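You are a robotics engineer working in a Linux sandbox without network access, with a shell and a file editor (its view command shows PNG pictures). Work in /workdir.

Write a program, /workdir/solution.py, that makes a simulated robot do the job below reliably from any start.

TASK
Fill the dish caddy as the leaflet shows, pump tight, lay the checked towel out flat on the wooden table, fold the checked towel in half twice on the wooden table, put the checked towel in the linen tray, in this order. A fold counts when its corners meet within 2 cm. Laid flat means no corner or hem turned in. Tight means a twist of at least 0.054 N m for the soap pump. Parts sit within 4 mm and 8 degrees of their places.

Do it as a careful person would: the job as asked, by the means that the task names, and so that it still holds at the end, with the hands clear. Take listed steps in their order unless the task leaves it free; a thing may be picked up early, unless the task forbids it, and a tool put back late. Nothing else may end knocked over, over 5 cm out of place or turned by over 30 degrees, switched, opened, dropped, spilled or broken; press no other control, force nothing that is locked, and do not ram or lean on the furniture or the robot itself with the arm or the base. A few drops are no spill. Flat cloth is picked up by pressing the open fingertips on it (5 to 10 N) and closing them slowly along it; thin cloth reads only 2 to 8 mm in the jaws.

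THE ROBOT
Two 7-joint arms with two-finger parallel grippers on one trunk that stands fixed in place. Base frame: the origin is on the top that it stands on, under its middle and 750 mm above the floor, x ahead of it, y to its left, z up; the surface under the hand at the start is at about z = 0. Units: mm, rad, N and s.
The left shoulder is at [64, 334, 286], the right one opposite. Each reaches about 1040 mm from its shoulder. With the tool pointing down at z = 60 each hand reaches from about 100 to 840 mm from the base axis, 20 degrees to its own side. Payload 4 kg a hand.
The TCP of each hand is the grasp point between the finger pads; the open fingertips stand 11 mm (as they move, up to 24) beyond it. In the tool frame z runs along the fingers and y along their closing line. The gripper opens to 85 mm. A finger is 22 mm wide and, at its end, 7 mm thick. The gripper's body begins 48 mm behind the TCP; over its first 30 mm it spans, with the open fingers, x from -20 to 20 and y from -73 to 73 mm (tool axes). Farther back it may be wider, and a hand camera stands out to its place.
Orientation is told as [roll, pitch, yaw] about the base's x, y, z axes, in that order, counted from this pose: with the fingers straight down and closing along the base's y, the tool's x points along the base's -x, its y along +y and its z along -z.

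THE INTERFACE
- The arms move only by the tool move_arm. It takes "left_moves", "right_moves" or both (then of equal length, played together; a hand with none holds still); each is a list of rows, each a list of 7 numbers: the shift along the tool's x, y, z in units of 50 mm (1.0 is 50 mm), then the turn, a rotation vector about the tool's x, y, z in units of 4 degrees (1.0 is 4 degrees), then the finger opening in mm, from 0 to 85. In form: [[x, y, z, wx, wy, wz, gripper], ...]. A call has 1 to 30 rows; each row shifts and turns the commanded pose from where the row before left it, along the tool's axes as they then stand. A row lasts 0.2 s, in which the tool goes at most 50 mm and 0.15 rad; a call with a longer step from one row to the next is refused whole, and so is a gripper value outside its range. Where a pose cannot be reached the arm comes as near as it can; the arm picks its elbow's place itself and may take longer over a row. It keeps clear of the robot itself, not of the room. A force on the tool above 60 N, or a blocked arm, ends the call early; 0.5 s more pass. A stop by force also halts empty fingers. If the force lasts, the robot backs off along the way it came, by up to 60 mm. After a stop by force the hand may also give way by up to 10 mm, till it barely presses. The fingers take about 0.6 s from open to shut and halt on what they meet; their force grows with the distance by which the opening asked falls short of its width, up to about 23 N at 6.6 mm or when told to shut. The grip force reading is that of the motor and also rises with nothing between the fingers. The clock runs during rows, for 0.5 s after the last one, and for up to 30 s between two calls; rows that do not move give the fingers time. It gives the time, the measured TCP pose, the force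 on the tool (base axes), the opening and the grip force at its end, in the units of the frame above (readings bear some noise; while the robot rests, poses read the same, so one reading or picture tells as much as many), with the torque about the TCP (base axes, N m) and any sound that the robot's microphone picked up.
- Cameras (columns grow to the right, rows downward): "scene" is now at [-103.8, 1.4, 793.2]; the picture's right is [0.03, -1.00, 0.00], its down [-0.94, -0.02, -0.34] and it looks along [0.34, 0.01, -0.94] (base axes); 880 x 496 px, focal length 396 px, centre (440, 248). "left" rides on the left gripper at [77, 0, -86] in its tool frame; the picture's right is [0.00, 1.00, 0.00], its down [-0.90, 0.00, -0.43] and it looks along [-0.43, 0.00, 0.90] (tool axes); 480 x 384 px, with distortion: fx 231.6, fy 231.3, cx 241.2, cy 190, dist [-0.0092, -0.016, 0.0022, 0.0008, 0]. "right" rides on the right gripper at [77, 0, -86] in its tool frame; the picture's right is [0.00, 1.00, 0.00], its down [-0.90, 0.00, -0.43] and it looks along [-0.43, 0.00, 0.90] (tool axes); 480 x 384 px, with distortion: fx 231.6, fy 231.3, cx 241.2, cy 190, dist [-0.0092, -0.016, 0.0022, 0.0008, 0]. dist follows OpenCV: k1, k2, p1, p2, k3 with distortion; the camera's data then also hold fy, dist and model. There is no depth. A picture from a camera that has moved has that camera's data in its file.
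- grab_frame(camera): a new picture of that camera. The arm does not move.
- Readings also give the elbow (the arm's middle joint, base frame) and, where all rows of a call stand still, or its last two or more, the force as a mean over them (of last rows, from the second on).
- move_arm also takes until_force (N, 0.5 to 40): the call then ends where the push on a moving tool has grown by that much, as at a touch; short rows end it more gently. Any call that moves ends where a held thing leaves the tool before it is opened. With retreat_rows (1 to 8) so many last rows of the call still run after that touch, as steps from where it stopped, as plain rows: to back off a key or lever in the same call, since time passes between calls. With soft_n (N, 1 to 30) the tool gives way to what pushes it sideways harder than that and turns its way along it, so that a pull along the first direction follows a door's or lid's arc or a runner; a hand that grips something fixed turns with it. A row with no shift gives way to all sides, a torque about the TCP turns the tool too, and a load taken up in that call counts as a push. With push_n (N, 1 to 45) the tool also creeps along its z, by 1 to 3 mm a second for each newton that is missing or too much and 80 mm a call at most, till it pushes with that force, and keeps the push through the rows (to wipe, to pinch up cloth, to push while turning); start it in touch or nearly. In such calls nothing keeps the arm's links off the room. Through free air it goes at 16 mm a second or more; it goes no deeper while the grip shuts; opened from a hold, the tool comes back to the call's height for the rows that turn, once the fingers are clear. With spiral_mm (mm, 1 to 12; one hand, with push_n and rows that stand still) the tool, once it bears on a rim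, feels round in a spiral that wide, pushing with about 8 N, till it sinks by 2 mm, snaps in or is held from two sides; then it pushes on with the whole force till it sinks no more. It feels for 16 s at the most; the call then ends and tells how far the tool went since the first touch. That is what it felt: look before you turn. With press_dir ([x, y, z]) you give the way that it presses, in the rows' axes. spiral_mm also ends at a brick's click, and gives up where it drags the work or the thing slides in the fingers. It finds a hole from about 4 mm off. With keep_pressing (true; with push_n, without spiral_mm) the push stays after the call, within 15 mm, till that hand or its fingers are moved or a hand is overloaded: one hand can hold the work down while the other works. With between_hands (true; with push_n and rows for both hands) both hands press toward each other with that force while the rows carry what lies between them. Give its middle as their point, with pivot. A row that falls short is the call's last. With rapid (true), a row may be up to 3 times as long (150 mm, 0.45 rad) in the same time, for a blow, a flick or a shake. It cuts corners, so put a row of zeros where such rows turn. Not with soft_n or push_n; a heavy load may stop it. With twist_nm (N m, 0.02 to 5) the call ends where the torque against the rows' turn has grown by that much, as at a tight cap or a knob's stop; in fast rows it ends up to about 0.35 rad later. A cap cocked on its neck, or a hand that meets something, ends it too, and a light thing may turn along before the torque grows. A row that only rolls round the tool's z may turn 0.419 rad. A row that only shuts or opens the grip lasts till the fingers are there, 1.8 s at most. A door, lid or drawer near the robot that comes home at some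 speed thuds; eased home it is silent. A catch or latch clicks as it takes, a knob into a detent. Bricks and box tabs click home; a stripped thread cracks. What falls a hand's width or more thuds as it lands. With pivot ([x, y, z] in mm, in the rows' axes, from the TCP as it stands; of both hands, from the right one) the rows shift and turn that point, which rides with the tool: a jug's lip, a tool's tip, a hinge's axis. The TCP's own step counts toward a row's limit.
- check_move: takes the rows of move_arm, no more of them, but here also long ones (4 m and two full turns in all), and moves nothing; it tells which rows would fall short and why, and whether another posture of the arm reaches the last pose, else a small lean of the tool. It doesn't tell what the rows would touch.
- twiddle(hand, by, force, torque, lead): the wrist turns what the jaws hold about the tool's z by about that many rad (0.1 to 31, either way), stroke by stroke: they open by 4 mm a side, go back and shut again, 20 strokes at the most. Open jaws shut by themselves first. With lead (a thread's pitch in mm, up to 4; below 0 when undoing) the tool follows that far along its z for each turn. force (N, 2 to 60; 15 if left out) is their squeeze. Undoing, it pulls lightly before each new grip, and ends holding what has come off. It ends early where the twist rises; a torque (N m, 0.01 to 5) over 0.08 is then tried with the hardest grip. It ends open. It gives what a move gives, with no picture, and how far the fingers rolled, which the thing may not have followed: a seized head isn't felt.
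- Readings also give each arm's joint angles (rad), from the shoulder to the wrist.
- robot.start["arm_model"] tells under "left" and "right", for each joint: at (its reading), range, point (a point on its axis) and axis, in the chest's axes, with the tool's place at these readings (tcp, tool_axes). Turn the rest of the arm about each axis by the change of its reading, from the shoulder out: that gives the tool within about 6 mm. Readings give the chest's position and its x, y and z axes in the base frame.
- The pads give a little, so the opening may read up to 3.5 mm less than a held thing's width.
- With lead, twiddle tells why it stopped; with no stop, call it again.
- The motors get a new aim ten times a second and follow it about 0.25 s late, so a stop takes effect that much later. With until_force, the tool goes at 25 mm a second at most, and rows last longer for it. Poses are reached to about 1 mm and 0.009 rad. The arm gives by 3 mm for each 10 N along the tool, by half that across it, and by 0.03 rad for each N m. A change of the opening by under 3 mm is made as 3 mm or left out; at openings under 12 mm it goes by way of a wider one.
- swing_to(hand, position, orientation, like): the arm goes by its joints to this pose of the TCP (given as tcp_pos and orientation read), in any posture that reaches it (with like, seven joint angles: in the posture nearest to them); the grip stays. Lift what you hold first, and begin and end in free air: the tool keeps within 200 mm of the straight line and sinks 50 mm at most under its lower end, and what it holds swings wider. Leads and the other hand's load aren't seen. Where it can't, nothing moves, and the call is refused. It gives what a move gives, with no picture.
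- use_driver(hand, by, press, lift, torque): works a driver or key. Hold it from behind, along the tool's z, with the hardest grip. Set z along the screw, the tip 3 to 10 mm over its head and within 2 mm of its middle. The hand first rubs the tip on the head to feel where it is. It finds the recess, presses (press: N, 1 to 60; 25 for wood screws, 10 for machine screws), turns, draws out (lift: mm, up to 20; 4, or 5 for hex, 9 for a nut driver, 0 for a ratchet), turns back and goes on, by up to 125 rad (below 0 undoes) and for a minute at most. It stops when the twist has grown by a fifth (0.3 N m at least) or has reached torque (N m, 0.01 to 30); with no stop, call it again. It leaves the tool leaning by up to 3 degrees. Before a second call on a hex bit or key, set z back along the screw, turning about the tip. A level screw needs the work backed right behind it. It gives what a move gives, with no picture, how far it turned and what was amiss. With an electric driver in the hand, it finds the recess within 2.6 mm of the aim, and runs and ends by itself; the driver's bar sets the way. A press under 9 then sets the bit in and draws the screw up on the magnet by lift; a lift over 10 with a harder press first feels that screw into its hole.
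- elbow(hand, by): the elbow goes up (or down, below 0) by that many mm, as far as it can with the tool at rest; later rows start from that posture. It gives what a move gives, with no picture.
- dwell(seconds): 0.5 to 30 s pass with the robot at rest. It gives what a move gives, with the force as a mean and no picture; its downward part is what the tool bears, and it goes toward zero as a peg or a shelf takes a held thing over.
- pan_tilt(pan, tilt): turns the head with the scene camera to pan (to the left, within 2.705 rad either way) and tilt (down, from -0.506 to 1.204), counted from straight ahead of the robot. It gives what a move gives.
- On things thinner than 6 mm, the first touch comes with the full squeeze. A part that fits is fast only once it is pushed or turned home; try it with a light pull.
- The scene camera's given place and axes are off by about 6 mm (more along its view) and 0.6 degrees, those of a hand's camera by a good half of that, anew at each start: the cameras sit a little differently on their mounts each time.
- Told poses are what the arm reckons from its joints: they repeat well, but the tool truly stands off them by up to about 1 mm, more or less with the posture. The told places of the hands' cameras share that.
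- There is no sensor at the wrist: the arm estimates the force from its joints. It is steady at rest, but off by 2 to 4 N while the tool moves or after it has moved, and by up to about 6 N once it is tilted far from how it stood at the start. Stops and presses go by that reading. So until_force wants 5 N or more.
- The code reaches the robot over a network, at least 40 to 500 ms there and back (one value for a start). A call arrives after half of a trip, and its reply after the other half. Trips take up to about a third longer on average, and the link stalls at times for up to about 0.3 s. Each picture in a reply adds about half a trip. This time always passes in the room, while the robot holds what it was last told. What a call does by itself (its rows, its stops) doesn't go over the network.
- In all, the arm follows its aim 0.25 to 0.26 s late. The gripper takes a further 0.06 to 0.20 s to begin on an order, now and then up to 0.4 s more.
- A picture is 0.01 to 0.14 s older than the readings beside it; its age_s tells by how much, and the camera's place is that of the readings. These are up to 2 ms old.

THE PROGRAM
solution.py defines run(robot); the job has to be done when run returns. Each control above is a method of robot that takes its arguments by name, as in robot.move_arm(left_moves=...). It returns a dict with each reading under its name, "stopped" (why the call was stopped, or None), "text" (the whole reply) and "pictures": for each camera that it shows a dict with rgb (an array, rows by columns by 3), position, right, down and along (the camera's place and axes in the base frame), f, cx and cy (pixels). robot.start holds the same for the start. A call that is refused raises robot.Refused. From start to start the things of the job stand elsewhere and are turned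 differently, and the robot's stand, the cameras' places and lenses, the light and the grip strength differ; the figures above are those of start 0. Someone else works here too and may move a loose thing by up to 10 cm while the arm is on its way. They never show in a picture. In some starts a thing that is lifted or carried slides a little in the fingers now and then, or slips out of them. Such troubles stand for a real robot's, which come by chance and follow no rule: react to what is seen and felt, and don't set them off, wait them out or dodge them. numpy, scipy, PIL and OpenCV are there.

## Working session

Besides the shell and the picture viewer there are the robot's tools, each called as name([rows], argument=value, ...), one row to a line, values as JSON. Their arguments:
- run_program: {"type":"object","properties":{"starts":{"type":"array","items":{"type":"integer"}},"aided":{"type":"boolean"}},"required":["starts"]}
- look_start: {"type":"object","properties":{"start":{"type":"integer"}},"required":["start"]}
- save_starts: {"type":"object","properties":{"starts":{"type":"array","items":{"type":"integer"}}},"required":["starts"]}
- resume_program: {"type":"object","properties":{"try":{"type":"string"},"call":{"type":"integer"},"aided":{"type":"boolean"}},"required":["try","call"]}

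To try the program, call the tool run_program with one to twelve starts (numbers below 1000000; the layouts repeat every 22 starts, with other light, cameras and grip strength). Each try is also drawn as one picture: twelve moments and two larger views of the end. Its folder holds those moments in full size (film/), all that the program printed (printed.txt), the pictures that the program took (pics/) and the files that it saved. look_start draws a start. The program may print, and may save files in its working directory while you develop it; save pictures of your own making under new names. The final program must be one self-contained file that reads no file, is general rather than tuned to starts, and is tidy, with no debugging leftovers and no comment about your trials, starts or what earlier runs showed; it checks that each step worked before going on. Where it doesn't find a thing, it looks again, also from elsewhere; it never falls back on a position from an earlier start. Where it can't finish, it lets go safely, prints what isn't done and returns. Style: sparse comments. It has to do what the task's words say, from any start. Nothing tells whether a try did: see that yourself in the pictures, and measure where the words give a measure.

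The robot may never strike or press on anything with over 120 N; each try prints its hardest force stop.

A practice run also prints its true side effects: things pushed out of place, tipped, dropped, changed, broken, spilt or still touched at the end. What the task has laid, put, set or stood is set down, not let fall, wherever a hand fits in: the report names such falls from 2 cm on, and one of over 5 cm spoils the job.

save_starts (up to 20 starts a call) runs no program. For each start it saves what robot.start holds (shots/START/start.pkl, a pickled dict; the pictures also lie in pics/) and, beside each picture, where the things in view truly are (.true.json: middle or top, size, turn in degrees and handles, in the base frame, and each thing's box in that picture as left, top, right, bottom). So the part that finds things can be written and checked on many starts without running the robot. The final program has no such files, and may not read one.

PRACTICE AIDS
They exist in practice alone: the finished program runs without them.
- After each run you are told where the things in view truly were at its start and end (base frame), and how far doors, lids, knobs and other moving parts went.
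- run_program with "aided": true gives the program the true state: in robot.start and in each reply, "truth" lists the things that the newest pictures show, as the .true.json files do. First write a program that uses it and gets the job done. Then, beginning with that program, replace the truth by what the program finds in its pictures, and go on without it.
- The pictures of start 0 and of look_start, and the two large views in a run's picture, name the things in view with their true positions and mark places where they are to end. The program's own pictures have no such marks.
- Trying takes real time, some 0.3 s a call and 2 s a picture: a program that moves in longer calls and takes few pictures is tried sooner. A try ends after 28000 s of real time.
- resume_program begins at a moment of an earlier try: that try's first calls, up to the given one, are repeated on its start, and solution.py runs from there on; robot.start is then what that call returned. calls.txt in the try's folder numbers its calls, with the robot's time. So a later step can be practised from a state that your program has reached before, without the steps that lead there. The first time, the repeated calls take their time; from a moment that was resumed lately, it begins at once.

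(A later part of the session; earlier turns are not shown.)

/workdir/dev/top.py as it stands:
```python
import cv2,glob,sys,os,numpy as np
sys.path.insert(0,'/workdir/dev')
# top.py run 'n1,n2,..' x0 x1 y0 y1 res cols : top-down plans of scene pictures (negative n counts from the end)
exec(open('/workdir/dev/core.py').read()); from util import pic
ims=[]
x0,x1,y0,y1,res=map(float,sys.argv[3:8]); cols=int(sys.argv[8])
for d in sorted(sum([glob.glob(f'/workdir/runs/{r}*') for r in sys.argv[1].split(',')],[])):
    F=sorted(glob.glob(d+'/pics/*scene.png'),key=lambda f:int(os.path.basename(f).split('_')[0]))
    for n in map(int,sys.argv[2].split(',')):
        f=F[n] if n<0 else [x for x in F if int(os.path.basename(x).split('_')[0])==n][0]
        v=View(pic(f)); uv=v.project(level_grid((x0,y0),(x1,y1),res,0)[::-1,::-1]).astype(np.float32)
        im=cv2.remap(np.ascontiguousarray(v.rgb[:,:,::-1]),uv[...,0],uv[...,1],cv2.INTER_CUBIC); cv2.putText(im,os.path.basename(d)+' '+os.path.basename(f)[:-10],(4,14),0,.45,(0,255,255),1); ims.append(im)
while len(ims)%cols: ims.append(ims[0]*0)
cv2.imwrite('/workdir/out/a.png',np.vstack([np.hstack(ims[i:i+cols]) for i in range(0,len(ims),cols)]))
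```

resume_program(try="034_start0", call=129, aided=true)

```text
start 0: the program ran to its end; ended at 477 s after 118 calls; force stops 0; side effects: towel tray was pushed out of place; picture: runs/047_start0/film.png
truly, at the start (base frame, mm): drip cup middle [484.0, -642.0, 23.0], turned -109.0 degrees; palm brush middle [516.0, -540.0, 41.0], turned -167.0 degrees; dish sponge middle [353.0, -680.0, 32.0], turned -57.0 degrees; soap flask middle [346.0, -587.0, 57.0], turned 87.0 degrees; soap pump middle [433.0, -488.0, 20.0], turned -148.0 degrees; checked towel middle [363.0, -236.0, 21.0], its own corners [[432.0, -297.0, 1.0], [440.0, -201.0, 21.0], [220.0, -204.0, 1.0], [291.0, -288.0, 1.0]], 20% lying open; wooden table top [165.0, -230.0, 0.0], turned -90.0 degrees; towel tray top [382.0, 102.0, 4.0], turned 89.0 degrees; linen tray middle [382.0, 102.0, 14.0], turned 89.0 degrees; caddy board middle [365.0, -560.0, 35.0], turned 90.0 degrees; dish caddy middle [260.0, -560.0, 22.0], turned 90.0 degrees
truly, at the end (base frame, mm): drip cup middle [484.0, -642.0, 23.0], turned -109.0 degrees; palm brush middle [516.0, -540.0, 41.0], turned -167.0 degrees; dish sponge middle [353.0, -680.0, 32.0], turned -57.0 degrees; soap flask middle [346.0, -587.0, 57.0], turned 87.0 degrees; soap pump middle [433.0, -488.0, 20.0], turned -148.0 degrees; checked towel middle [381.0, -60.0, 2.0], its own corners [[223.0, 180.0, 7.0], [551.0, 180.0, 6.0], [545.0, -305.0, 4.0], [220.0, -295.0, 5.0]], 96% lying open; wooden table top [165.0, -230.0, 0.0], turned -90.0 degrees; towel tray top [386.0, 370.0, 4.0], turned 90.0 degrees; caddy board middle [365.0, -560.0, 35.0], turned 90.0 degrees; linen tray middle [386.0, 370.0, 14.0], turned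 90.0 degrees; dish caddy middle [260.0, -560.0, 22.0], turned 90.0 degrees; caddy leaflet middle [35.0, -664.0, 133.0], turned 89.0 degrees
```

```bash
cd /workdir; grep -v '^chk\|^moved? 0.00\|^>> lay' runs/047_start0/log.txt | cut -c1-220 | sed 's/\[\[.*\]\] TRUE/TRUE/'; python3 dev/top.py 047 -11,-9,-7,-5,-3,-1 190 580 -320 230 1.0 3
```

```text
VARIANT 32 30
see #2 t243 a0.88 TRUE [[272, 202, 4], [537, 188, 2], [525, -307, 4], [258, -288, 9]] 0.89 18.0
rect (492.0, 328.0) [ -8.9 -21.8  -2.  -48.9] stray 12.0
pinch #9 l[525. 156.] y182 w2.7/7.2 r[ 510. -270.] y176 w0.0/0.1
>> towel: the pinch missed the cloth
VARIANT 32 30
see #21 t280 a0.44 TRUE [[436, -42, 2], [388, -254, 24], [420, 161, 13], [431, 129, 1]] 0.44 35.0 GAPS [36]
>> spread #21
pinch #28 l[543. 109.] y-114 w2.4/22.8 r[ 370. -253.] y61 w2.1/23.0
stretched 463
see #33 t308 a0.60 TRUE [[554, -244, 1], [336, -267, 21], [399, 159, 1], [507, 218, 4]] 0.65 43.0
see #35 t310 a0.60 TRUE [[539, -244, 1], [319, -265, 20], [382, 161, 1], [487, 218, 4]] 0.65 42.0
VARIANT 42 34
see #41 t318 a0.66 TRUE [[539, -249, 1], [303, -270, 12], [383, 151, 1], [484, 212, 4]] 0.68 32.0
pinch #48 l[482. 167.] y192 w2.4/22.9 r[ 526. -219.] y182 w0.0/12.6
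>> towel: the pinch missed the cloth
VARIANT 42 34
see #60 t355 a0.32 TRUE [[395, 132, 1], [440, 135, 1], [395, -27, 2], [381, -227, 20]] 0.34 47.0 GAPS [45]
>> spread #60
pinch #68 l[515.  78.] y-117 w7.2/6.3 r[ 373. -254.] y61 w3.6/7.2
stretched 431
see #73 t389 a0.54 [] TRUE [[342, 153, 1], [423, 217, 1], [606, -220, -13], [314, -232, 17]] 0.62 43.0
see #75 t390 a0.53 TRUE [[306, 153, 1], [384, 218, 1], [571, -221, 3], [274, -232, 13]] 0.61 41.0
see #77 t392 a0.46 TRUE [[277, 152, 1], [353, 216, 1], [539, -223, 3], [243, -233, 12]] 0.62 43.0
VARIANT 26 30
see #84 t402 a0.67 TRUE [[281, 151, 1], [350, 219, 1], [539, -221, 4], [222, -272, 1]] 0.68 29.0
rect (492.0, 328.0) [ -38.3    7.2   -4.5 -153.4] stray 38.5
pinch #91 l[354. 187.] y203 w2.4/18.9 r[ 515. -199.] y199 w2.4/22.7
VARIANT 26 30
see #101 t440 a0.97 TRUE [[214, 183, 7], [531, 199, 5], [556, -289, 5], [226, -296, 4]] 0.96 13.0
rect (492.0, 328.0) [-16.8   5.5  -0.9 -15. ] stray 6.5
pinch #108 l[522. 172.] y174 w2.4/22.7 r[ 538. -260.] y180 w2.4/22.4
see #118 t476 a0.97 TRUE [[223, 180, 7], [551, 180, 6], [545, -305, 4], [220, -295, 5]] 0.96 13.0
rect (492.0, 328.0) [-20.4  -5.2  -2.2  -3.2] stray 5.8
```

View /workdir/out/a.png

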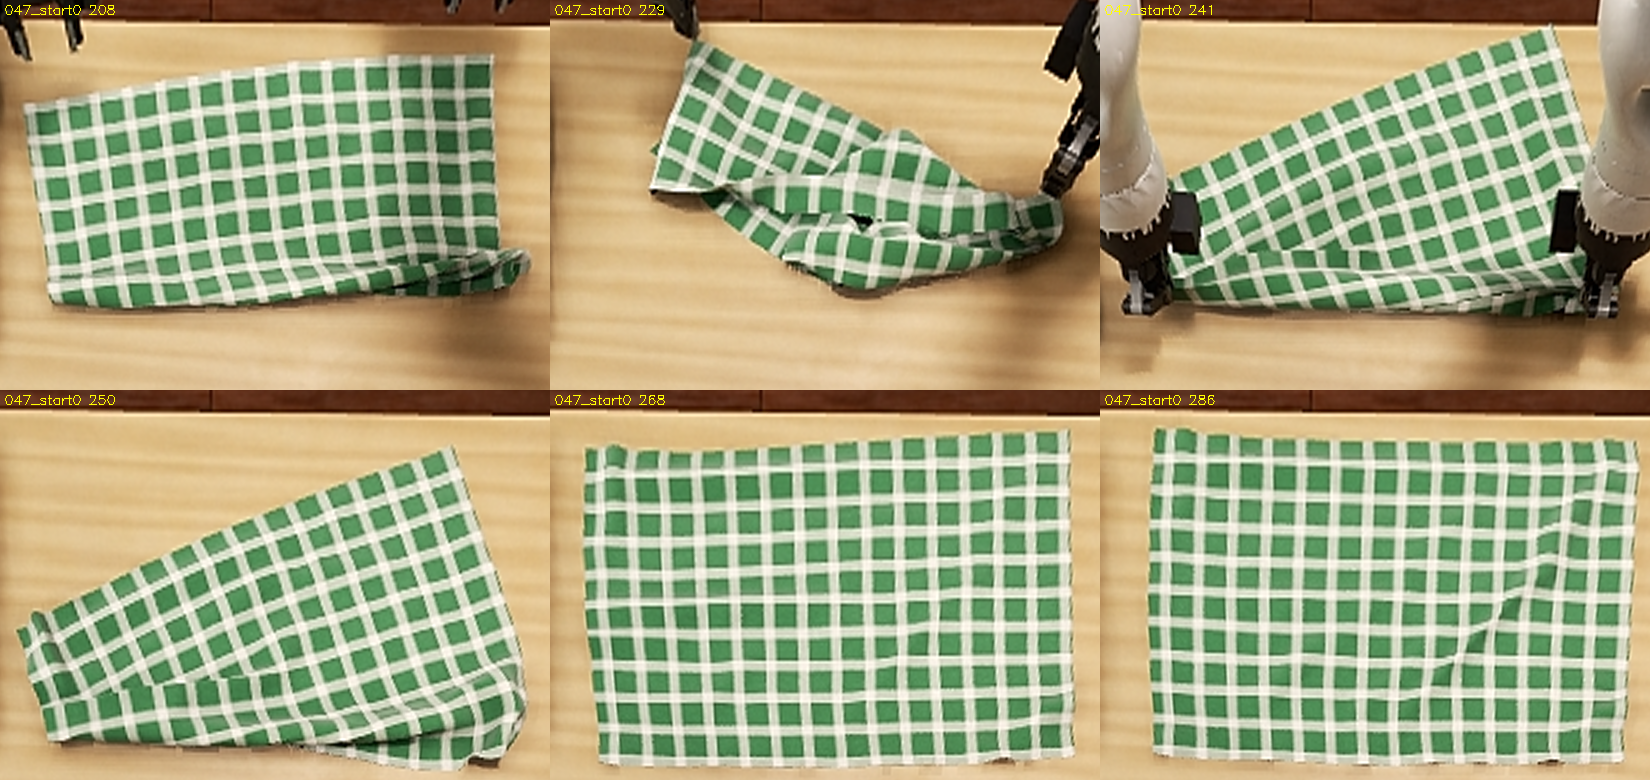

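```bash
cd /workdir; ls dev; wc -l dev/*.py; cat dev/mk.sh; cat dev/core.py
```

```text
base0.py
caddy.py
cloth.py
core.py
dbg.py
dbg2.py
exp_fold.py
exp_move.py
exp_screw.py
exp_survey.py
lg.sh
mk.sh
mock.py
mont.py
parts.py
run_caddy.py
run_e.py
run_flat.py
shapes.py
sheet.py
sm.py
t1.py
t10.py
t11.py
t12.py
t13.py
t14.py
t15.py
t16.py
t17.py
t18.py
t19.py
t2.py
t20.py
t21.py
t22.py
t3.py
t4.py
t5.py
t6.py
t7.py
t8.py
t9.py
tl.sh
top.py
towel.py
towel_old.py
tr.py
util.py
zoom.py
    24 dev/base0.py
   338 dev/caddy.py
   193 dev/cloth.py
   367 dev/core.py
    34 dev/dbg.py
    53 dev/dbg2.py
   271 dev/exp_fold.py
    73 dev/exp_move.py
    13 dev/exp_screw.py
    19 dev/exp_survey.py
    32 dev/mock.py
    18 dev/mont.py
   186 dev/parts.py
     6 dev/run_caddy.py
    12 dev/run_e.py
    18 dev/run_flat.py
   265 dev/shapes.py
    18 dev/sheet.py
    18 dev/sm.py
    11 dev/t1.py
    28 dev/t10.py
     7 dev/t11.py
    36 dev/t12.py
    13 dev/t13.py
    16 dev/t14.py
    10 dev/t15.py
    13 dev/t16.py
    13 dev/t17.py
    12 dev/t18.py
     9 dev/t19.py
    18 dev/t2.py
    12 dev/t20.py
    13 dev/t21.py
    19 dev/t22.py
    14 dev/t3.py
    13 dev/t4.py
    17 dev/t5.py
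    10 dev/t6.py
    63 dev/t7.py
     8 dev/t8.py
    21 dev/t9.py
    14 dev/top.py
   394 dev/towel.py
   265 dev/towel_old.py
    18 dev/tr.py
    10 dev/util.py
    25 dev/zoom.py
  3060 total
cd /workdir/dev; cat core.py shapes.py parts.py caddy.py "$@" > ../solution.py; python3 -m pyflakes ../solution.py 2>/dev/null | head; python3 -c "import ast;ast.parse(open('../solution.py').read())"
import collections
import contextlib
import functools
import itertools
import math

import cv2
import numpy as np
from scipy import ndimage, spatial
from scipy.spatial.transform import Rotation

UP = np.array([0.0, 0.0, 1.0])
POINTING_DOWN = np.diag([-1.0, 1.0, -1.0])
HANDS = ("left", "right")
OPEN = 85.0
WRIST = 309.0
LENS = np.array([77.0, 0.0, -86.0])


class Failed(Exception):
    """A step did not work."""


class Slipped(Failed):
    """A held thing left the fingers."""


class Moved(Failed):
    """A thing no longer lies as it was seen."""


# ---------------------------------------------------------------- geometry

def vec(*a):
    return np.array(a, float)


def norm(v):
    return float(np.linalg.norm(v))


def unit(v):
    return np.asarray(v, float) / max(norm(v), 1e-9)


def rot(v):
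    return Rotation.from_rotvec(np.asarray(v, float)).as_matrix()


def rotvec(R):
    return Rotation.from_matrix(R).as_rotvec()


def rz(a):
    c, s = math.cos(a), math.sin(a)
    return np.array([[c, -s, 0], [s, c, 0], [0, 0, 1.0]])


def heading(v):
    return math.atan2(v[1], v[0])


def flat(a):
    return vec(math.cos(a), math.sin(a), 0)


def wrap(a, period=2 * math.pi):
    return (a + period / 2) % period - period / 2


def at_height(p, z):
    return vec(p[0], p[1], z)


def level_grid(low, high, res, z):
    x, y = np.meshgrid(np.arange(low[0], high[0], res), np.arange(low[1], high[1], res), indexing="ij")
    return np.stack([x, y, np.full(x.shape, float(z))], -1)


def disc(radius):
    n = 2 * int(round(radius)) + 1
    return cv2.getStructuringElement(cv2.MORPH_ELLIPSE, (n, n))


def down(yaw=0.0, lean=0.0):
    """Tool axes: fingers down, their tips leaning by `lean` toward the heading `yaw`."""
    return rz(yaw) @ rot([0, -lean, 0]) @ POINTING_DOWN


def spin_between(A, B):
    rel = B @ A.T
    return math.atan2(rel[1, 0] - rel[0, 1], rel[0, 0] + rel[1, 1])


def blend(start, goal, fractions, laps=0):
    """Poses on the straight line, with `laps` more turns about the vertical, and the angle turned."""
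    (p0, R0), (p1, R1) = start, goal
    spin = spin_between(R0, R1)
    rest = rotvec(rz(-spin) @ R1 @ R0.T)
    spin += laps * 2 * math.pi
    return [(p0 + (p1 - p0) * t, rz(spin * t) @ rot(rest * t) @ R0) for t in fractions], abs(spin) + norm(rest)


def eased(n):
    t = np.arange(1, n + 1) / n
    return t * t * (3 - 2 * t)


# ---------------------------------------------------------------- the robot

def tip_length(width):
    """How far the fingertips stand beyond the TCP."""
    return 24 - 13 * ((width - 10) / 75) ** 2


def hand_blocks(width):
    """Convex pieces of fingers and palm in the tool frame, as (z, y from, y to, half x) sections."""
    e, g = tip_length(width), width / 2
    finger = [[(e, g, g + 7, 11), (e - 18, g, g + 13, 11), (e - 38, g, g + 15, 11)],
              [(e - 36, g + 1, g + 17, 14), (e - 50, g + 1, g + 23, 17), (e - 62, g + 1, g + 31, 18)],
              [(e - 52, g, g + 20, 19), (-80, 8, 48 + g * 0.6, 19), (-100, 8, 48 + g * 0.4, 19)]]
    blocks = [[(x, s * y, z) for z, a, b, half in part for y in (a, b) for x in (-half, half)]
              for part in finger for s in (-1, 1)]
    blocks.append([(x, y, z) for z, half in ((-48, 20), (-100, 36)) for y in (-32, 32) for x in (-half, half)])
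    return [np.array(b, float) for b in blocks]


class Arm:
    """Kinematics of one arm."""

    def __init__(self, model, chest):
        self.zero = np.array(model["at"])
        self.limit = np.array(model["range"])
        self.point = np.array(model["point"]) + chest
        self.axis = np.array([unit(a) for a in model["axis"]])
        self.tcp = np.array(model["tcp"]) + chest
        self.axes = np.array(model["tool_axes"]).T

    def forward(self, q):
        turns = Rotation.from_rotvec(self.axis * (q - self.zero)[:, None]).as_matrix()
        R, t, points, axes = np.eye(3), np.zeros(3), [], []
        for p, a, T in zip(self.point, self.axis, turns):
            points.append(R @ p + t)
            axes.append(R @ a)
            t = R @ (p - T @ p) + t
            R = R @ T
        return R @ self.tcp + t, R @ self.axes, np.array(points), np.array(axes)

    def follow(self, q, p, R, steps=8):
        """The joint angles nearest to q that reach the pose, and the miss in mm."""
        miss = 1e9
        for _ in range(steps):
            tp, tR, points, axes = self.forward(q)
            err = np.r_[p - tp, 300 * rotvec(R @ tR.T)]
            miss = norm(err)
            if miss < 0.5:
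                break
            J = np.vstack([np.cross(axes, tp - points).T, 300 * axes.T])
            step = J.T @ np.linalg.solve(J @ J.T + 100 * np.eye(6), err)
            q = q + step * min(1, 0.5 / max(norm(step), 1e-9))
        return q, miss

    def margin(self, q):
        return float(np.min(np.minimum(q - self.limit[:, 0], self.limit[:, 1] - q)))

    def solve(self, p, R):
        """The elbow-up posture for a pose and its margin to the joints' ends (below 0: out of reach)."""
        out = heading(p - WRIST * R[:, 2] - self.point[0])
        q = vec(out * np.sign(self.axis[0, 2]), 0.4, 0, 1.6, 0, 1.15, 0)
        _, tR, _, axes = self.forward(q)
        q[6] = spin_between(tR, R) * np.sign(axes[6, 2])
        q, miss = self.follow(q, p, R, 25)
        q = wrap(q)
        return q, min(self.margin(q), q[3] - 0.3) if miss < 2 else -1.0


class View:
    """A picture with its camera."""

    def __init__(self, picture):
        self.tool = None
        self.rgb = np.ascontiguousarray(picture["rgb"])
        self.h, self.w = self.rgb.shape[:2]
        self.pos = np.array(picture["position"], float)
        u, _, vt = np.linalg.svd(np.array([picture[k] for k in ("right", "down", "along")], float).T)
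        self.R = u @ vt
        self.f = vec(picture["f"], picture.get("fy", picture["f"]))
        self.c = vec(picture["cx"], picture["cy"]) - 0.5
        self.dist = np.array(picture.get("dist", np.zeros(5)), float)
        self.told = self.pos, self.R
        self.free = np.ones((self.h, self.w), np.uint8)

    def mount(self, offset):
        """Corrects the camera's place by a shift (mm) and a turn (mrad) in its own axes."""
        pos, R = self.told
        self.pos, self.R = pos + R @ offset[:3], R @ rot(offset[3:] / 1000)

    def mask_hand(self, p, R, width):
        self.tool = p, R
        for block in hand_blocks(width):
            hull = cv2.convexHull(np.clip(self.project(p + block @ R.T), -2000, 2000).astype(np.int32))
            cv2.fillConvexPoly(self.free, hull, 0)
        self.free = cv2.erode(self.free, disc(10))

    def sees(self, P):
        uv = self.project(P)
        u, v = np.rint(uv[..., 0]).astype(int), np.rint(uv[..., 1]).astype(int)
        inside = (u >= 2) & (u < self.w - 2) & (v >= 2) & (v < self.h - 2) & ((P - self.pos) @ self.R[:, 2] > 20)
        return inside & (self.free[np.clip(v, 0, self.h - 1), np.clip(u, 0, self.w - 1)] > 0)

    def distort(self, n):
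        k1, k2, p1, p2, k3 = self.dist
        x, y = n[..., 0], n[..., 1]
        r2 = np.minimum(x * x + y * y, 2.2)
        k = 1 + r2 * (k1 + r2 * (k2 + r2 * k3))
        return np.stack([x * k + 2 * p1 * x * y + p2 * (r2 + 2 * x * x),
                         y * k + 2 * p2 * x * y + p1 * (r2 + 2 * y * y)], -1)

    def project(self, P):
        c = (np.asarray(P, float) - self.pos) @ self.R
        return self.distort(c[..., :2] / np.maximum(c[..., 2:], 1.0)) * self.f + self.c

    def rays(self, uv):
        goal = (np.asarray(uv, float) - self.c) / self.f
        n = goal.copy()
        for _ in range(6):
            n += goal - self.distort(n)
        d = np.concatenate([n, np.ones(n.shape[:-1] + (1,))], -1) @ self.R.T
        return d / np.linalg.norm(d, axis=-1, keepdims=True)

    def on_plane(self, uv, z=0.0):
        d = self.rays(uv)
        return self.pos + d * (z - self.pos[2]) / np.minimum(d[..., 2:], -1e-3)


class Rig:
    """Moves the hands along poses and takes pictures."""

    def __init__(self, robot):
        self.robot = robot
        self.now = robot.start
        chest = np.array(robot.start["chest position"])
        self.arm = {h: Arm(robot.start["arm_model"][h], chest) for h in HANDS}
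        self.grip = {h: OPEN if self.width(h) > 20 else 0.0 for h in HANDS}
        self.offset = {camera: np.zeros(6) for camera in HANDS + ("scene",)}

    def pos(self, hand):
        return np.array(self.now[hand + "_tcp_pos"], float)

    def axes(self, hand):
        return Rotation.from_euler("xyz", self.now[hand + "_orientation"]).as_matrix() @ POINTING_DOWN

    def pose(self, hand):
        return self.pos(hand), self.axes(hand)

    def joints(self, hand):
        return np.array(self.now[hand + "_joint angles"], float)

    def width(self, hand):
        return self.now[hand + "_width"]

    def force(self, hand):
        return np.array(self.now[hand + "_wrist_force"], float)

    def call(self, name, **args):
        try:
            self.now = getattr(self.robot, name)(**args)
        except self.robot.Refused as why:
            raise Failed(f"{name} was refused: {why}")
        stopped = self.now["stopped"]
        if stopped and "left the tool" in stopped:
            raise Slipped(stopped)
        return stopped

    def look(self, camera):
        view = View(self.robot.grab_frame(camera=camera)["pictures"][camera])
        view.mount(self.offset[camera])
        if camera in HANDS:
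            view.mask_hand(*self.pose(camera), self.width(camera))
        return view

    def trace(self, paths, grips=None, **options):
        """Sends each hand through its list of poses, one row each. Returns why it stopped, if it did."""
        rows = {}
        for hand, poses in paths.items():
            p0, R0 = self.pose(hand)
            rows[hand] = []
            for i, (p, R) in enumerate(poses):
                grip = self.grip[hand] if grips is None else grips[i]
                row = *(R0.T @ (p - p0) / 50), *(rotvec(R0.T @ R) / math.radians(4)), grip
                rows[hand].append([float(x) for x in row])
                p0, R0 = p, R
            self.grip[hand] = rows[hand][-1][-1]
        for i in range(0, max(map(len, rows.values())), 30):
            stopped = self.call("move_arm", **{h + "_moves": r[i:i + 30] for h, r in rows.items()}, **options)
            if stopped:
                return stopped
        return None

    def route(self, hand, goal):
        """Which way round the wrist should turn: (margin to the joints' ends, laps, angle)."""
        arm, start, options = self.arm[hand], self.pose(hand), []
        for laps in (0, 1, -1):
            angle = blend(start, goal, [], laps)[1]
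            if laps and (angle > 7.5 or options[0][0] >= 0):
                continue
            n = math.ceil(max(angle / 0.4, norm(goal[0] - start[0]) / 70, 1))
            q, worst = self.joints(hand), 0.0
            for p, R in blend(start, goal, np.arange(1, n + 1) / n, laps)[0]:
                q, miss = arm.follow(q, p, R)
                worst = min(worst, arm.margin(q), 0 if miss < 3 else -1)
            options.append((worst, laps, angle))
        return max(options, key=lambda o: o[0] - 0.01 * o[2])

    def move(self, goals, step=45, ease=False, **options):
        """Straight lines to a pose for one hand or both. A stop that was not asked for is a failure."""
        routes = {h: self.route(h, goal) for h, goal in goals.items()}
        rows = max(max(norm(goals[h][0] - self.pos(h)) / step, r[2] / 0.14) for h, r in routes.items())
        n = max(1, math.ceil(rows * (1.5 if ease else 1)))
        fractions = eased(n) if ease else np.arange(1, n + 1) / n
        stopped = self.trace({h: blend(self.pose(h), goal, fractions, routes[h][1])[0]
                              for h, goal in goals.items()}, **options)
        if options:
            return stopped
        if stopped:
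            raise Failed(stopped)
        for hand, (p, R) in goals.items():
            if norm(self.pos(hand) - p) > 12 or norm(rotvec(self.axes(hand).T @ R)) > 0.12:
                raise Failed(f"the {hand} hand fell short of its goal")
        return None

    def shift(self, hands, by, **options):
        return self.move({h: (self.pos(h) + by, self.axes(h)) for h in hands}, **options)

    def set_grip(self, hands, width):
        self.trace({h: [self.pose(h)] for h in hands}, [width])

    def raise_elbow(self, hand):
        best = self.arm[hand].forward(self.arm[hand].solve(*self.pose(hand))[0])[2][3]
        elbow = np.array(self.now[hand + "_elbow"])
        if norm(elbow - best) > 110 and best[2] > elbow[2] + 10:
            self.call("elbow", hand=hand, by=float(best[2] - elbow[2]))

    def fly(self, goals, height):
        """Up to a safe height, across, and down to the goals."""
        low = {h: (at_height(self.pos(h), height), self.axes(h)) for h in goals if self.pos(h)[2] < height - 5}
        if low:
            self.move(low)
        across = {h: (at_height(p, max(p[2], height)), R) for h, (p, R) in goals.items()}
        for hand, (p, R) in across.items():
            self.raise_elbow(hand)
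            if self.route(hand, (p, R))[0] < -0.08:
                self.swing(hand, p, R)
        self.move(across)
        for hand in goals:
            self.raise_elbow(hand)
        if any(p[2] < height for p, _ in goals.values()):
            self.move(goals)

    def swing(self, hand, p, R):
        """Changes the arm's posture by its joints, well above the table."""
        high = 330
        if self.pos(hand)[2] < high - 5:
            self.move({hand: (at_height(self.pos(hand), high), self.axes(hand))})
        p = at_height(p, max(p[2], high))
        self.call("swing_to", hand=hand, position=p.tolist(), like=self.arm[hand].solve(p, R)[0].tolist(),
                  orientation=Rotation.from_matrix(R @ POINTING_DOWN).as_euler("xyz").tolist())
```

```bash
cd /workdir; cat dev/towel.py
```

```text
# ---------------------------------------------------------------- the tray

TRAY = Shape([(np.vstack([lathe((18, 0), (18, 28), middle=c, sides=24) for c in frame((274, 194), (0, 0, 0))]), "grey")],
             spacing=8)
RIM = vec(0, -113, 32)
LEVEL = (15, 15, 0.01, 0.01, 0.01, 80)


def reaching(arm, p, yaw):
    """Tool axes for a point: fingers down, leaning no more than it takes, their tips level if that will do."""
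    out = heading(p - arm.point[0])
    leans = sorted(np.arange(-0.7, 1.3, 0.05), key=abs)
    for way, lean in [(yaw, a) for a in leans if abs(a) < 0.42] + [(out, a) for a in leans]:
        q, margin = arm.solve(p, down(way, lean) @ rz(way - out - math.pi))
        if margin > 0.06 and q[3] > 0.55:
            return down(way, lean) @ rz(way - yaw)
    raise Failed("a place is out of reach")


class Tray:
    """Finds the linen tray and slides it by its rim with the left hand."""

    def __init__(self, rig):
        self.rig, self.home, self.aside = rig, None, False

    def find(self):
        rig = self.rig
        for y in (-150, -60, 300):
            rig.fly({"right": (vec(380, -420, 300), down(1.57))}, 250)
            rig.fly({"left": (vec(520, y, 330), reaching(rig.arm["left"], vec(520, y, 330), -2.5))}, 250)
            view = rig.look("scene")
            guesses = Evidence([view], (60, -350), (620, 560), TRAY.tones, 5, 32).guesses(
                TRAY, [(np.eye(3), turns(180, 4) - math.pi / 2, [0])], 3)
            tray = max((refine(guess, [view], spread=LEVEL) for guess in guesses), key=lambda t: t.score)
            if tray.score > SURE:
                return tray, view
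        raise Failed("the linen tray was not found")

    def true_scene_camera(self):
        """Measures the tray with the right hand's camera, and corrects the scene camera's mount by it."""
        rig, views = self.rig, []
        tray, view = self.find()
        rig.fly({"left": (vec(330, 420, 330), down(-1.57))}, 250)
        for yaw, slant in ((1.5, 0.3), (2.1, 0.4)):
            p, R = eye(tray.p, yaw, 370, slant)
            rig.fly({"right": (p, R)}, 200)
            views.append(rig.look("right"))
        true = settle(tray.nudged, LEVEL, views, reaches=(16, 12, 8, 6, 4, 3, 2, 1.5))

        def place(x):
            rig.offset["scene"] = x
            view.mount(x)
            return true

        if true.score < SURE or settle(place, (6, 6, 8, 10, 10, 10), [view], reaches=(12, 9, 6, 4, 3, 2, 1.5)).score < SURE:
            rig.offset["scene"] = np.zeros(6)
            raise Failed("the linen tray is not where it was")

    def slide(self, goal):
        rig, hand = self.rig, "left"
        for _ in range(TRIES):
            tray, _ = self.find()
            if norm(tray.p - goal.p) < 15 and norm(rotvec(tray.R.T @ goal.R)) < 0.1:
                return
            start, end = ((t.world(RIM), down(heading(-t.R[:, 0]))) for t in (tray, goal))
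            try:
                rig.grip[hand] = 40.0
                rig.fly({hand: (start[0] + 45 * UP, start[1])}, 130)
                if not rig.move({hand: start}, step=12, until_force=10):
                    rig.trace({hand: [start] * 5}, [30, 20, 10, 0, 0])
                    if 2 < rig.width(hand) < 7:
                        self.home = self.home or tray
                        rig.move({hand: (end[0] + 2 * UP, end[1])}, step=25, ease=True)
            except Failed as why:
                print(f"linen tray: {why}")
            rig.set_grip([hand], 30)
            rig.shift([hand], 70 * UP)
        raise Failed("the linen tray could not be moved")


# ---------------------------------------------------------------- holding cloth

SIDE = {"left": 1, "right": -1}
ABREAST = math.pi / 2
TIPS = 24.0
INSET, SWEEP = 32.0, 30.0
Spot = collections.namedtuple("Spot", "point yaw inward", defaults=[np.zeros(3)])


def fingertips(arm, tip, yaw, tilt=np.zeros(3)):
    """The pose that puts the shut fingertips at a point."""
    R = rot(tilt) @ reaching(arm, tip + TIPS * UP, yaw)
    return tip - TIPS * R[:, 2], R


def wrist_room(arm, stops):
    """How far the wrist stays from the end of its turn through these (point, yaw)."""
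    angles = np.array([yaw - heading(p - arm.point[0]) for p, yaw in stops])
    angles += angles[0] % (2 * math.pi) - angles[0]
    return min(angles.min(), 2 * math.pi - angles.max(), 0.45)


class Hold:
    """One hand or both that take the towel by their spots and carry it as one."""

    def __init__(self, rig, spots, ahead=()):
        self.rig, self.spots = rig, spots
        self.bearing = heading(spots["left"].point - spots["right"].point) if len(spots) == 2 else 0.0
        self.measure([spot.point for spot in spots.values()])

        def merit(twist):
            facing = sum(math.cos(twist[hand]) * SIDE[hand] > 0.5 for hand in spots)
            room = [wrist_room(rig.arm[hand], [(self.place(hand, centre, bearing), twist[hand] + bearing)
                                               for centre, bearing in [(self.centre, self.bearing), *ahead]])
                    for hand in spots]
            return sum(room) - 0.1 * facing - 10 * (facing == 2 and self.half < 135)

        self.twist = max(({hand: spots[hand].yaw - self.bearing + flip for hand, flip in zip(spots, flips)}
                          for flips in itertools.product((0, math.pi), repeat=len(spots))), key=merit)

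    def measure(self, points=None):
        points = points or [self.rig.pos(hand) + TIPS * self.rig.axes(hand)[:, 2] for hand in self.spots]
        self.centre, self.half = np.mean(points, axis=0), norm((points[0] - points[-1])[:2]) / 2

    def place(self, hand, centre, bearing):
        return centre + SIDE[hand] * self.half * flat(bearing)

    def poses(self, centre, bearing):
        return {hand: fingertips(self.rig.arm[hand], self.place(hand, centre, bearing), self.twist[hand] + bearing)
                for hand in self.spots}

    def over_spots(self, z, tilt=0.0):
        return {hand: fingertips(self.rig.arm[hand], at_height(spot.point, z), self.twist[hand] + self.bearing,
                                 tilt * np.cross(spot.inward, UP)) for hand, spot in self.spots.items()}

    def stroke(self, widths, shifts, push):
        """Shuts or opens the fingers on the table; at a hem the hand goes along, so that the inner finger rests."""
        rig = self.rig
        rig.trace({hand: [(rig.pos(hand) + spot.inward * shift, rig.axes(hand)) for shift in shifts]
                   for hand, spot in self.spots.items()}, widths, push_n=push)

    def pinch(self, opening, push, tilt):
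        """Presses the open fingertips on the cloth and closes them along it."""
        rig = self.rig
        rig.move(self.over_spots(7, tilt), step=25)
        self.stroke([opening] * 4, [0] * 4, push)
        widths = [*np.linspace(opening, 0, round(opening / 7.5) + 1)[1:], 0, 0, 0, 0]
        self.stroke(widths, [0.45 * (opening - width) for width in [opening, opening, *widths[:-2]]], push)
        self.measure()
        self.carry([at_height(self.centre, 25)], step=12)
        if not all(1 < rig.width(hand) < 16 for hand in self.spots):
            raise Failed("the pinch missed the cloth")

    def carry(self, points, bearing=None, step=35):
        """Takes the middle between the fingertips through these points. A turn is made on the way to the first."""
        rig, bearing = self.rig, self.bearing if bearing is None else bearing
        paths = {hand: [rig.pose(hand)] for hand in self.spots}
        for centre in points:
            goals, turn = self.poses(centre, bearing), bearing - self.bearing
            angle = max(blend(paths[hand][-1], goal, [])[1] for hand, goal in goals.items())
            n = math.ceil(max((norm(centre - self.centre) + abs(turn) * self.half) / step, angle / 0.09, 1))
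            for hand, goal in goals.items():
                fractions = np.arange(1, n + 1) / n
                for t, (p, R) in zip(fractions, blend(paths[hand][-1], goal, fractions)[0]):
                    bulge = flat(self.bearing + t * turn) - (1 - t) * flat(self.bearing) - t * flat(bearing)
                    paths[hand].append((p + SIDE[hand] * self.half * bulge, R))
            self.centre, self.bearing = centre, bearing
        stopped = rig.trace({hand: path[1:] for hand, path in paths.items()})
        if stopped or any(norm(rig.pos(hand) - path[-1][0]) > 15 for hand, path in paths.items()):
            raise Failed(stopped or "a hand fell short of its goal")

    def stretch(self):
        """Moves the hands apart till the cloth between them is taut."""
        self.half = DIAGONAL / 2 - 20
        self.rig.move(self.poses(self.centre, self.bearing), step=4, until_force=6)
        self.measure()
        self.half -= 5

    def smooth_out(self):
        """Lets go while pressing, so that the outer fingers stroke the pinched corners flat."""
        self.stroke([0] * 4, [0] * 4, 8)
        with contextlib.suppress(Slipped):
            self.stroke([*np.linspace(13, 56, 7), 56, 56], -np.linspace(0, SWEEP, 9), 8)
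        let_go(self.rig, self.spots, 56)


def let_go(rig, hands, opening=40):
    with contextlib.suppress(Slipped):
        if any(rig.grip[hand] < opening for hand in hands):
            rig.trace({hand: [rig.pose(hand)] * 4 for hand in hands}, [15, opening, opening, opening])
    rig.grip.update({hand: opening for hand in hands})
    with contextlib.suppress(Slipped):
        rig.shift(hands, 70 * UP, step=25)


# ---------------------------------------------------------------- the towel's steps

class Towel:
    """Lays the towel out, folds it twice and puts it in the tray."""

    def __init__(self, rig, middle):
        self.rig, self.middle, self.tray = rig, middle, Tray(rig)
        self.brink = self.last = None
        self.done, self.random = [], np.random.default_rng(0)

    def park(self, hands=HANDS):
        self.rig.fly({hand: (vec(370, self.middle + SIDE[hand] * 460, 290), down(-SIDE[hand] * 1.57))
                      for hand in hands}, 150)

    def see(self, left=310):
        return Cloth(self.rig.look("scene"), (100, self.middle - 390), (self.brink + 20, self.middle + left))

    def survey(self, left=310):
        self.park()
        return self.see(left)

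    def find_brink(self):
        """Where the table ends, far from the robot."""
        self.park()
        plan = Plan(self.rig.look("scene"), (450, self.middle - 250), (700, self.middle + 250), 2, 0)
        fall = np.diff(cv2.GaussianBlur(plan.rgb, (0, 0), 1).mean(2), axis=0)
        self.brink = float(plan.points[np.argmin(np.median(fall, axis=1)), 0, 0]) - 6

    def can_pinch(self, hand, point):
        return (190 < norm(at_height(point - self.rig.arm[hand].point[0], 0)) < 710 and norm(point[:2]) > 130 and
                point[0] < self.brink - 6 and point[1] > self.middle - 375)

    def take(self, cloth, spots, ahead=(), opening=38, push=8, tilt=0.0):
        """Pinches the towel at these spots, provided that it still lies as it was seen."""
        rig, hold = self.rig, Hold(self.rig, spots, ahead)
        rig.grip.update({hand: opening for hand in spots})
        rig.fly(hold.over_spots(80, tilt), 140)
        if cloth.has_moved(rig.look("scene")):
            raise Moved("the towel has been moved")
        hold.pinch(opening, push, tilt)
        return hold

    def trail(self, hand):
        """Lifts the towel clear by one hand and lays it across the table, or in a heap if the tray is there."""
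        rig, side, arm = self.rig, SIDE[hand], self.rig.arm[hand]
        rig.move({hand: fingertips(arm, at_height(rig.pos(hand), 280), heading(-rig.axes(hand)[:, 0]))})
        start, end = (side * 260, -side * 210) if self.tray.aside else (-200, -220)
        rig.move({hand: fingertips(arm, vec(450, self.middle + start, 545), -side * 2.2)}, ease=True)
        rig.move({hand: fingertips(arm, vec(380, self.middle + end, 21), -side * 2.2)}, step=40)
        self.last = rig.pos(hand)
        let_go(rig, [hand])

    def draw_out(self, cloth):
        """A first or fresh start: hangs the towel from a corner or a tip."""
        ways = [flat(a) for a in self.random.uniform(0, 2 * math.pi, 10)]
        away = cloth.centre if self.last is None else self.last
        for tip in cloth.corners + sorted(map(cloth.extremity, ways), key=lambda c: -norm(c.point - away)):
            point = tip.point + 28 * tip.inward
            for hand in HANDS[::1 if point[1] > 0 else -1]:
                if self.can_pinch(hand, point):
                    self.take(cloth, {hand: Spot(point, heading(tip.inward))}, opening=42)
                    return self.trail(hand)
        raise Failed("the towel is out of reach")

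    def pairs(self, cloth):
        """Two spots to hold the towel by and the way to go on, the most promising first."""
        def by_edge(corner, toward):
            along, across = sorted(corner.hems, key=lambda hem: -hem @ (toward - corner.point))
            return Spot(corner.point + INSET * along + 13 * across, heading(along) + math.pi / 2, along)

        def by_corner(corner, toward):
            along, across = sorted(corner.hems, key=lambda hem: -hem @ (toward - corner.point))
            return Spot(corner.point + 20 * along + 30 * across, heading(along))

        def by_tip(tip, toward):
            way = unit(tip.inward + unit(toward - tip.point))
            return Spot(tip.point + 28 * way, heading(way))

        for a, b in cloth.long_hems():
            yield self.lay_out, by_edge(a, b.point), by_edge(b, a.point)
        hems = [(c, cloth.hem_from(c, c.hems[k]), c.hems[1 - k]) for c in cloth.corners for k in (0, 1)]
        for corner, end, across in sorted(hems, key=lambda h: -norm(h[1] - h[0].point)):
            way = unit(end - corner.point)
            if norm(end - corner.point) > BREADTH + 20:
                yield self.spread, by_corner(corner, end), Spot(end - 45 * way + 30 * across, heading(way))
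        for corner, i in itertools.product(cloth.corners, cloth.tips()):
            span = cloth.edge[i] - corner.point
            if -100 < norm(span) - LENGTH < 15 and max(hem @ unit(span) for hem in corner.hems) > 0.96:
                tip = cloth.extremity(unit(span), cloth.edge[i])
                yield self.spread, by_corner(corner, tip.point), by_tip(tip, corner.point)
        hull = cloth.edge[spatial.ConvexHull(cloth.edge[:, :2]).vertices]
        a, b = max(itertools.combinations(hull, 2), key=lambda pair: norm(pair[0] - pair[1]))
        if norm(a - b) > 400:
            yield self.spread, by_tip(cloth.extremity(a - b), b), by_tip(cloth.extremity(b - a), a)

    def lanes(self, y):
        return [(vec(x, y, 0), ABREAST) for x in (self.brink, 250)]

    def draw_in(self, hold, x):
        """Hangs the cloth beyond the table's edge and draws it back over the edge, so that it trails flat."""
        y, out = hold.centre[1], self.brink + 50
        hold.carry([vec(out, y, hold.centre[2]), vec(out, y, 66), vec(out - 110, y, 31), vec(x, y, 21)], step=25)

    def spread(self, cloth, spots):
        """Opens the towel further, from any two places."""
        hold = self.take(cloth, spots, self.lanes(self.middle))
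        hold.half -= 5
        hold.carry([at_height(hold.centre, 180)], step=45)
        hold.carry([vec(450, self.middle, 310)], ABREAST)
        hold.stretch()
        self.draw_in(hold, self.brink - 240)
        while hold.centre[0] > 215:
            over = self.see().edge[:, 0].max() - (self.brink - 22)
            if over < 4:
                break
            hold.carry([hold.centre - (min(over + 5, 40), 0, 0)], step=20)
        hold.carry([at_height(hold.centre, 9)])
        let_go(self.rig, HANDS)

    def lay_out(self, cloth, spots):
        """Hangs the towel from both corners of a long hem and lays it down, that hem leading as it did."""
        hold = self.take(cloth, spots, self.lanes(self.middle), opening=36)
        way = np.sign((hold.centre - cloth.centre) @ flat(hold.bearing - ABREAST))
        drop, half = BREADTH - 15, LENGTH / 2 - INSET - 16
        end = self.brink - 22 - BREADTH / 2 + way * (BREADTH / 2 - 13)
        hold.carry([at_height(hold.centre, 150)], step=45)
        hold.half = max(half, hold.half)
        hold.carry([vec(380, self.middle, drop + 30)], ABREAST)
        hold.carry([vec(end - way * (drop + 35), self.middle, drop + 30)], step=20)
        hold.carry([vec(end - way * back, self.middle, z)
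                    for back, z in ((drop + 35, drop), (drop, drop - 12), (30, 28), (0, 7))], step=25)
        hold.smooth_out()

    def flatten(self):
        for _ in range(ROUNDS):
            try:
                cloth = self.survey()
                if cloth.lies_flat():
                    return cloth
                for go_on, *pair in self.pairs(cloth):
                    spots = dict(zip(HANDS, sorted(pair, key=lambda spot: -spot.point[1])))
                    if all(self.can_pinch(hand, spot.point) for hand, spot in spots.items()):
                        go_on(cloth, spots)
                        break
                else:
                    self.draw_out(cloth)
            except Failed as why:
                self.recover(why)
        raise Failed("the towel could not be laid flat")

    def fold(self, cloth, size, y, opening, push):
        """Lifts the cloth by the middle of its long sides, so that its halves hang together, and lays it down."""
        ring = cloth.rectangle(size)
        near, far = sorted(((ring[0] + ring[1]) / 2, (ring[2] + ring[3]) / 2), key=lambda p: p[0] + 0.5 * p[1])
        way, drop = unit(far - near), size[0] / 2
        hold = self.take(cloth, {"left": Spot(far - 20 * way, heading(way)), "right": Spot(near + 20 * way, heading(way))},
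                         self.lanes(y), opening, push)
        hold.half += 1
        hold.carry([at_height(hold.centre, drop + 36)], step=25)
        hold.carry([vec(480, y, drop + 36)], ABREAST, step=25)
        self.draw_in(hold, self.brink - drop - 5)
        hold.carry([vec(self.brink - drop - 25, y, 11)], step=8)
        let_go(self.rig, HANDS)
        cloth = self.survey()
        cloth.rectangle((size[1], drop))
        return cloth

    def stow(self, tray):
        """Takes the folded towel by its last crease and lays it in the tray."""
        cloth = self.survey(left=-40)
        ring = cloth.rectangle(PAD)
        a, b = min(ring[:2], ring[2:], key=lambda side: side[0][0] + side[1][0])
        along = unit(a - b) * np.sign((a - b)[1])
        inward, bearing = np.cross(along, UP), heading(tray.R[:, 0])
        spots = {hand: Spot((a + b) / 2 + SIDE[hand] * (norm(a - b) / 2 - 23) * along + 8 * inward, heading(along), inward)
                 for hand in HANDS}
        hold = self.take(cloth, spots, [(tray.p, bearing)], opening=40, push=11, tilt=0.1)
        hold.carry([at_height(hold.centre, 200)], step=20)
        hold.carry([tray.world(vec(0, -100, 200))], bearing, step=20)
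        hold.carry([tray.world(vec(0, -100 + 138 * math.sin(a) + 12 * a, 4 + max(138 * math.cos(a), 10)))
                    for a in np.linspace(0, 1.5, 11)], step=20)
        let_go(self.rig, HANDS, 26)

    def recover(self, why):
        """Gets both hands free; a towel that one hand still holds is laid down first."""
        rig = self.rig
        print(f"towel: {why}")
        holding = [hand for hand in HANDS if rig.grip[hand] == 0 and rig.width(hand) > 1 and
                   (rig.pos(hand)[2] > 75 or rig.pos(hand)[0] > self.brink - 150)]
        free = [hand for hand in HANDS if hand not in holding[:1]]
        with contextlib.suppress(Failed):
            let_go(rig, free)
            self.park(free)
            for hand in holding[:1]:
                self.trail(hand)
        if any(rig.grip[hand] == 0 for hand in HANDS):
            let_go(rig, HANDS)
```

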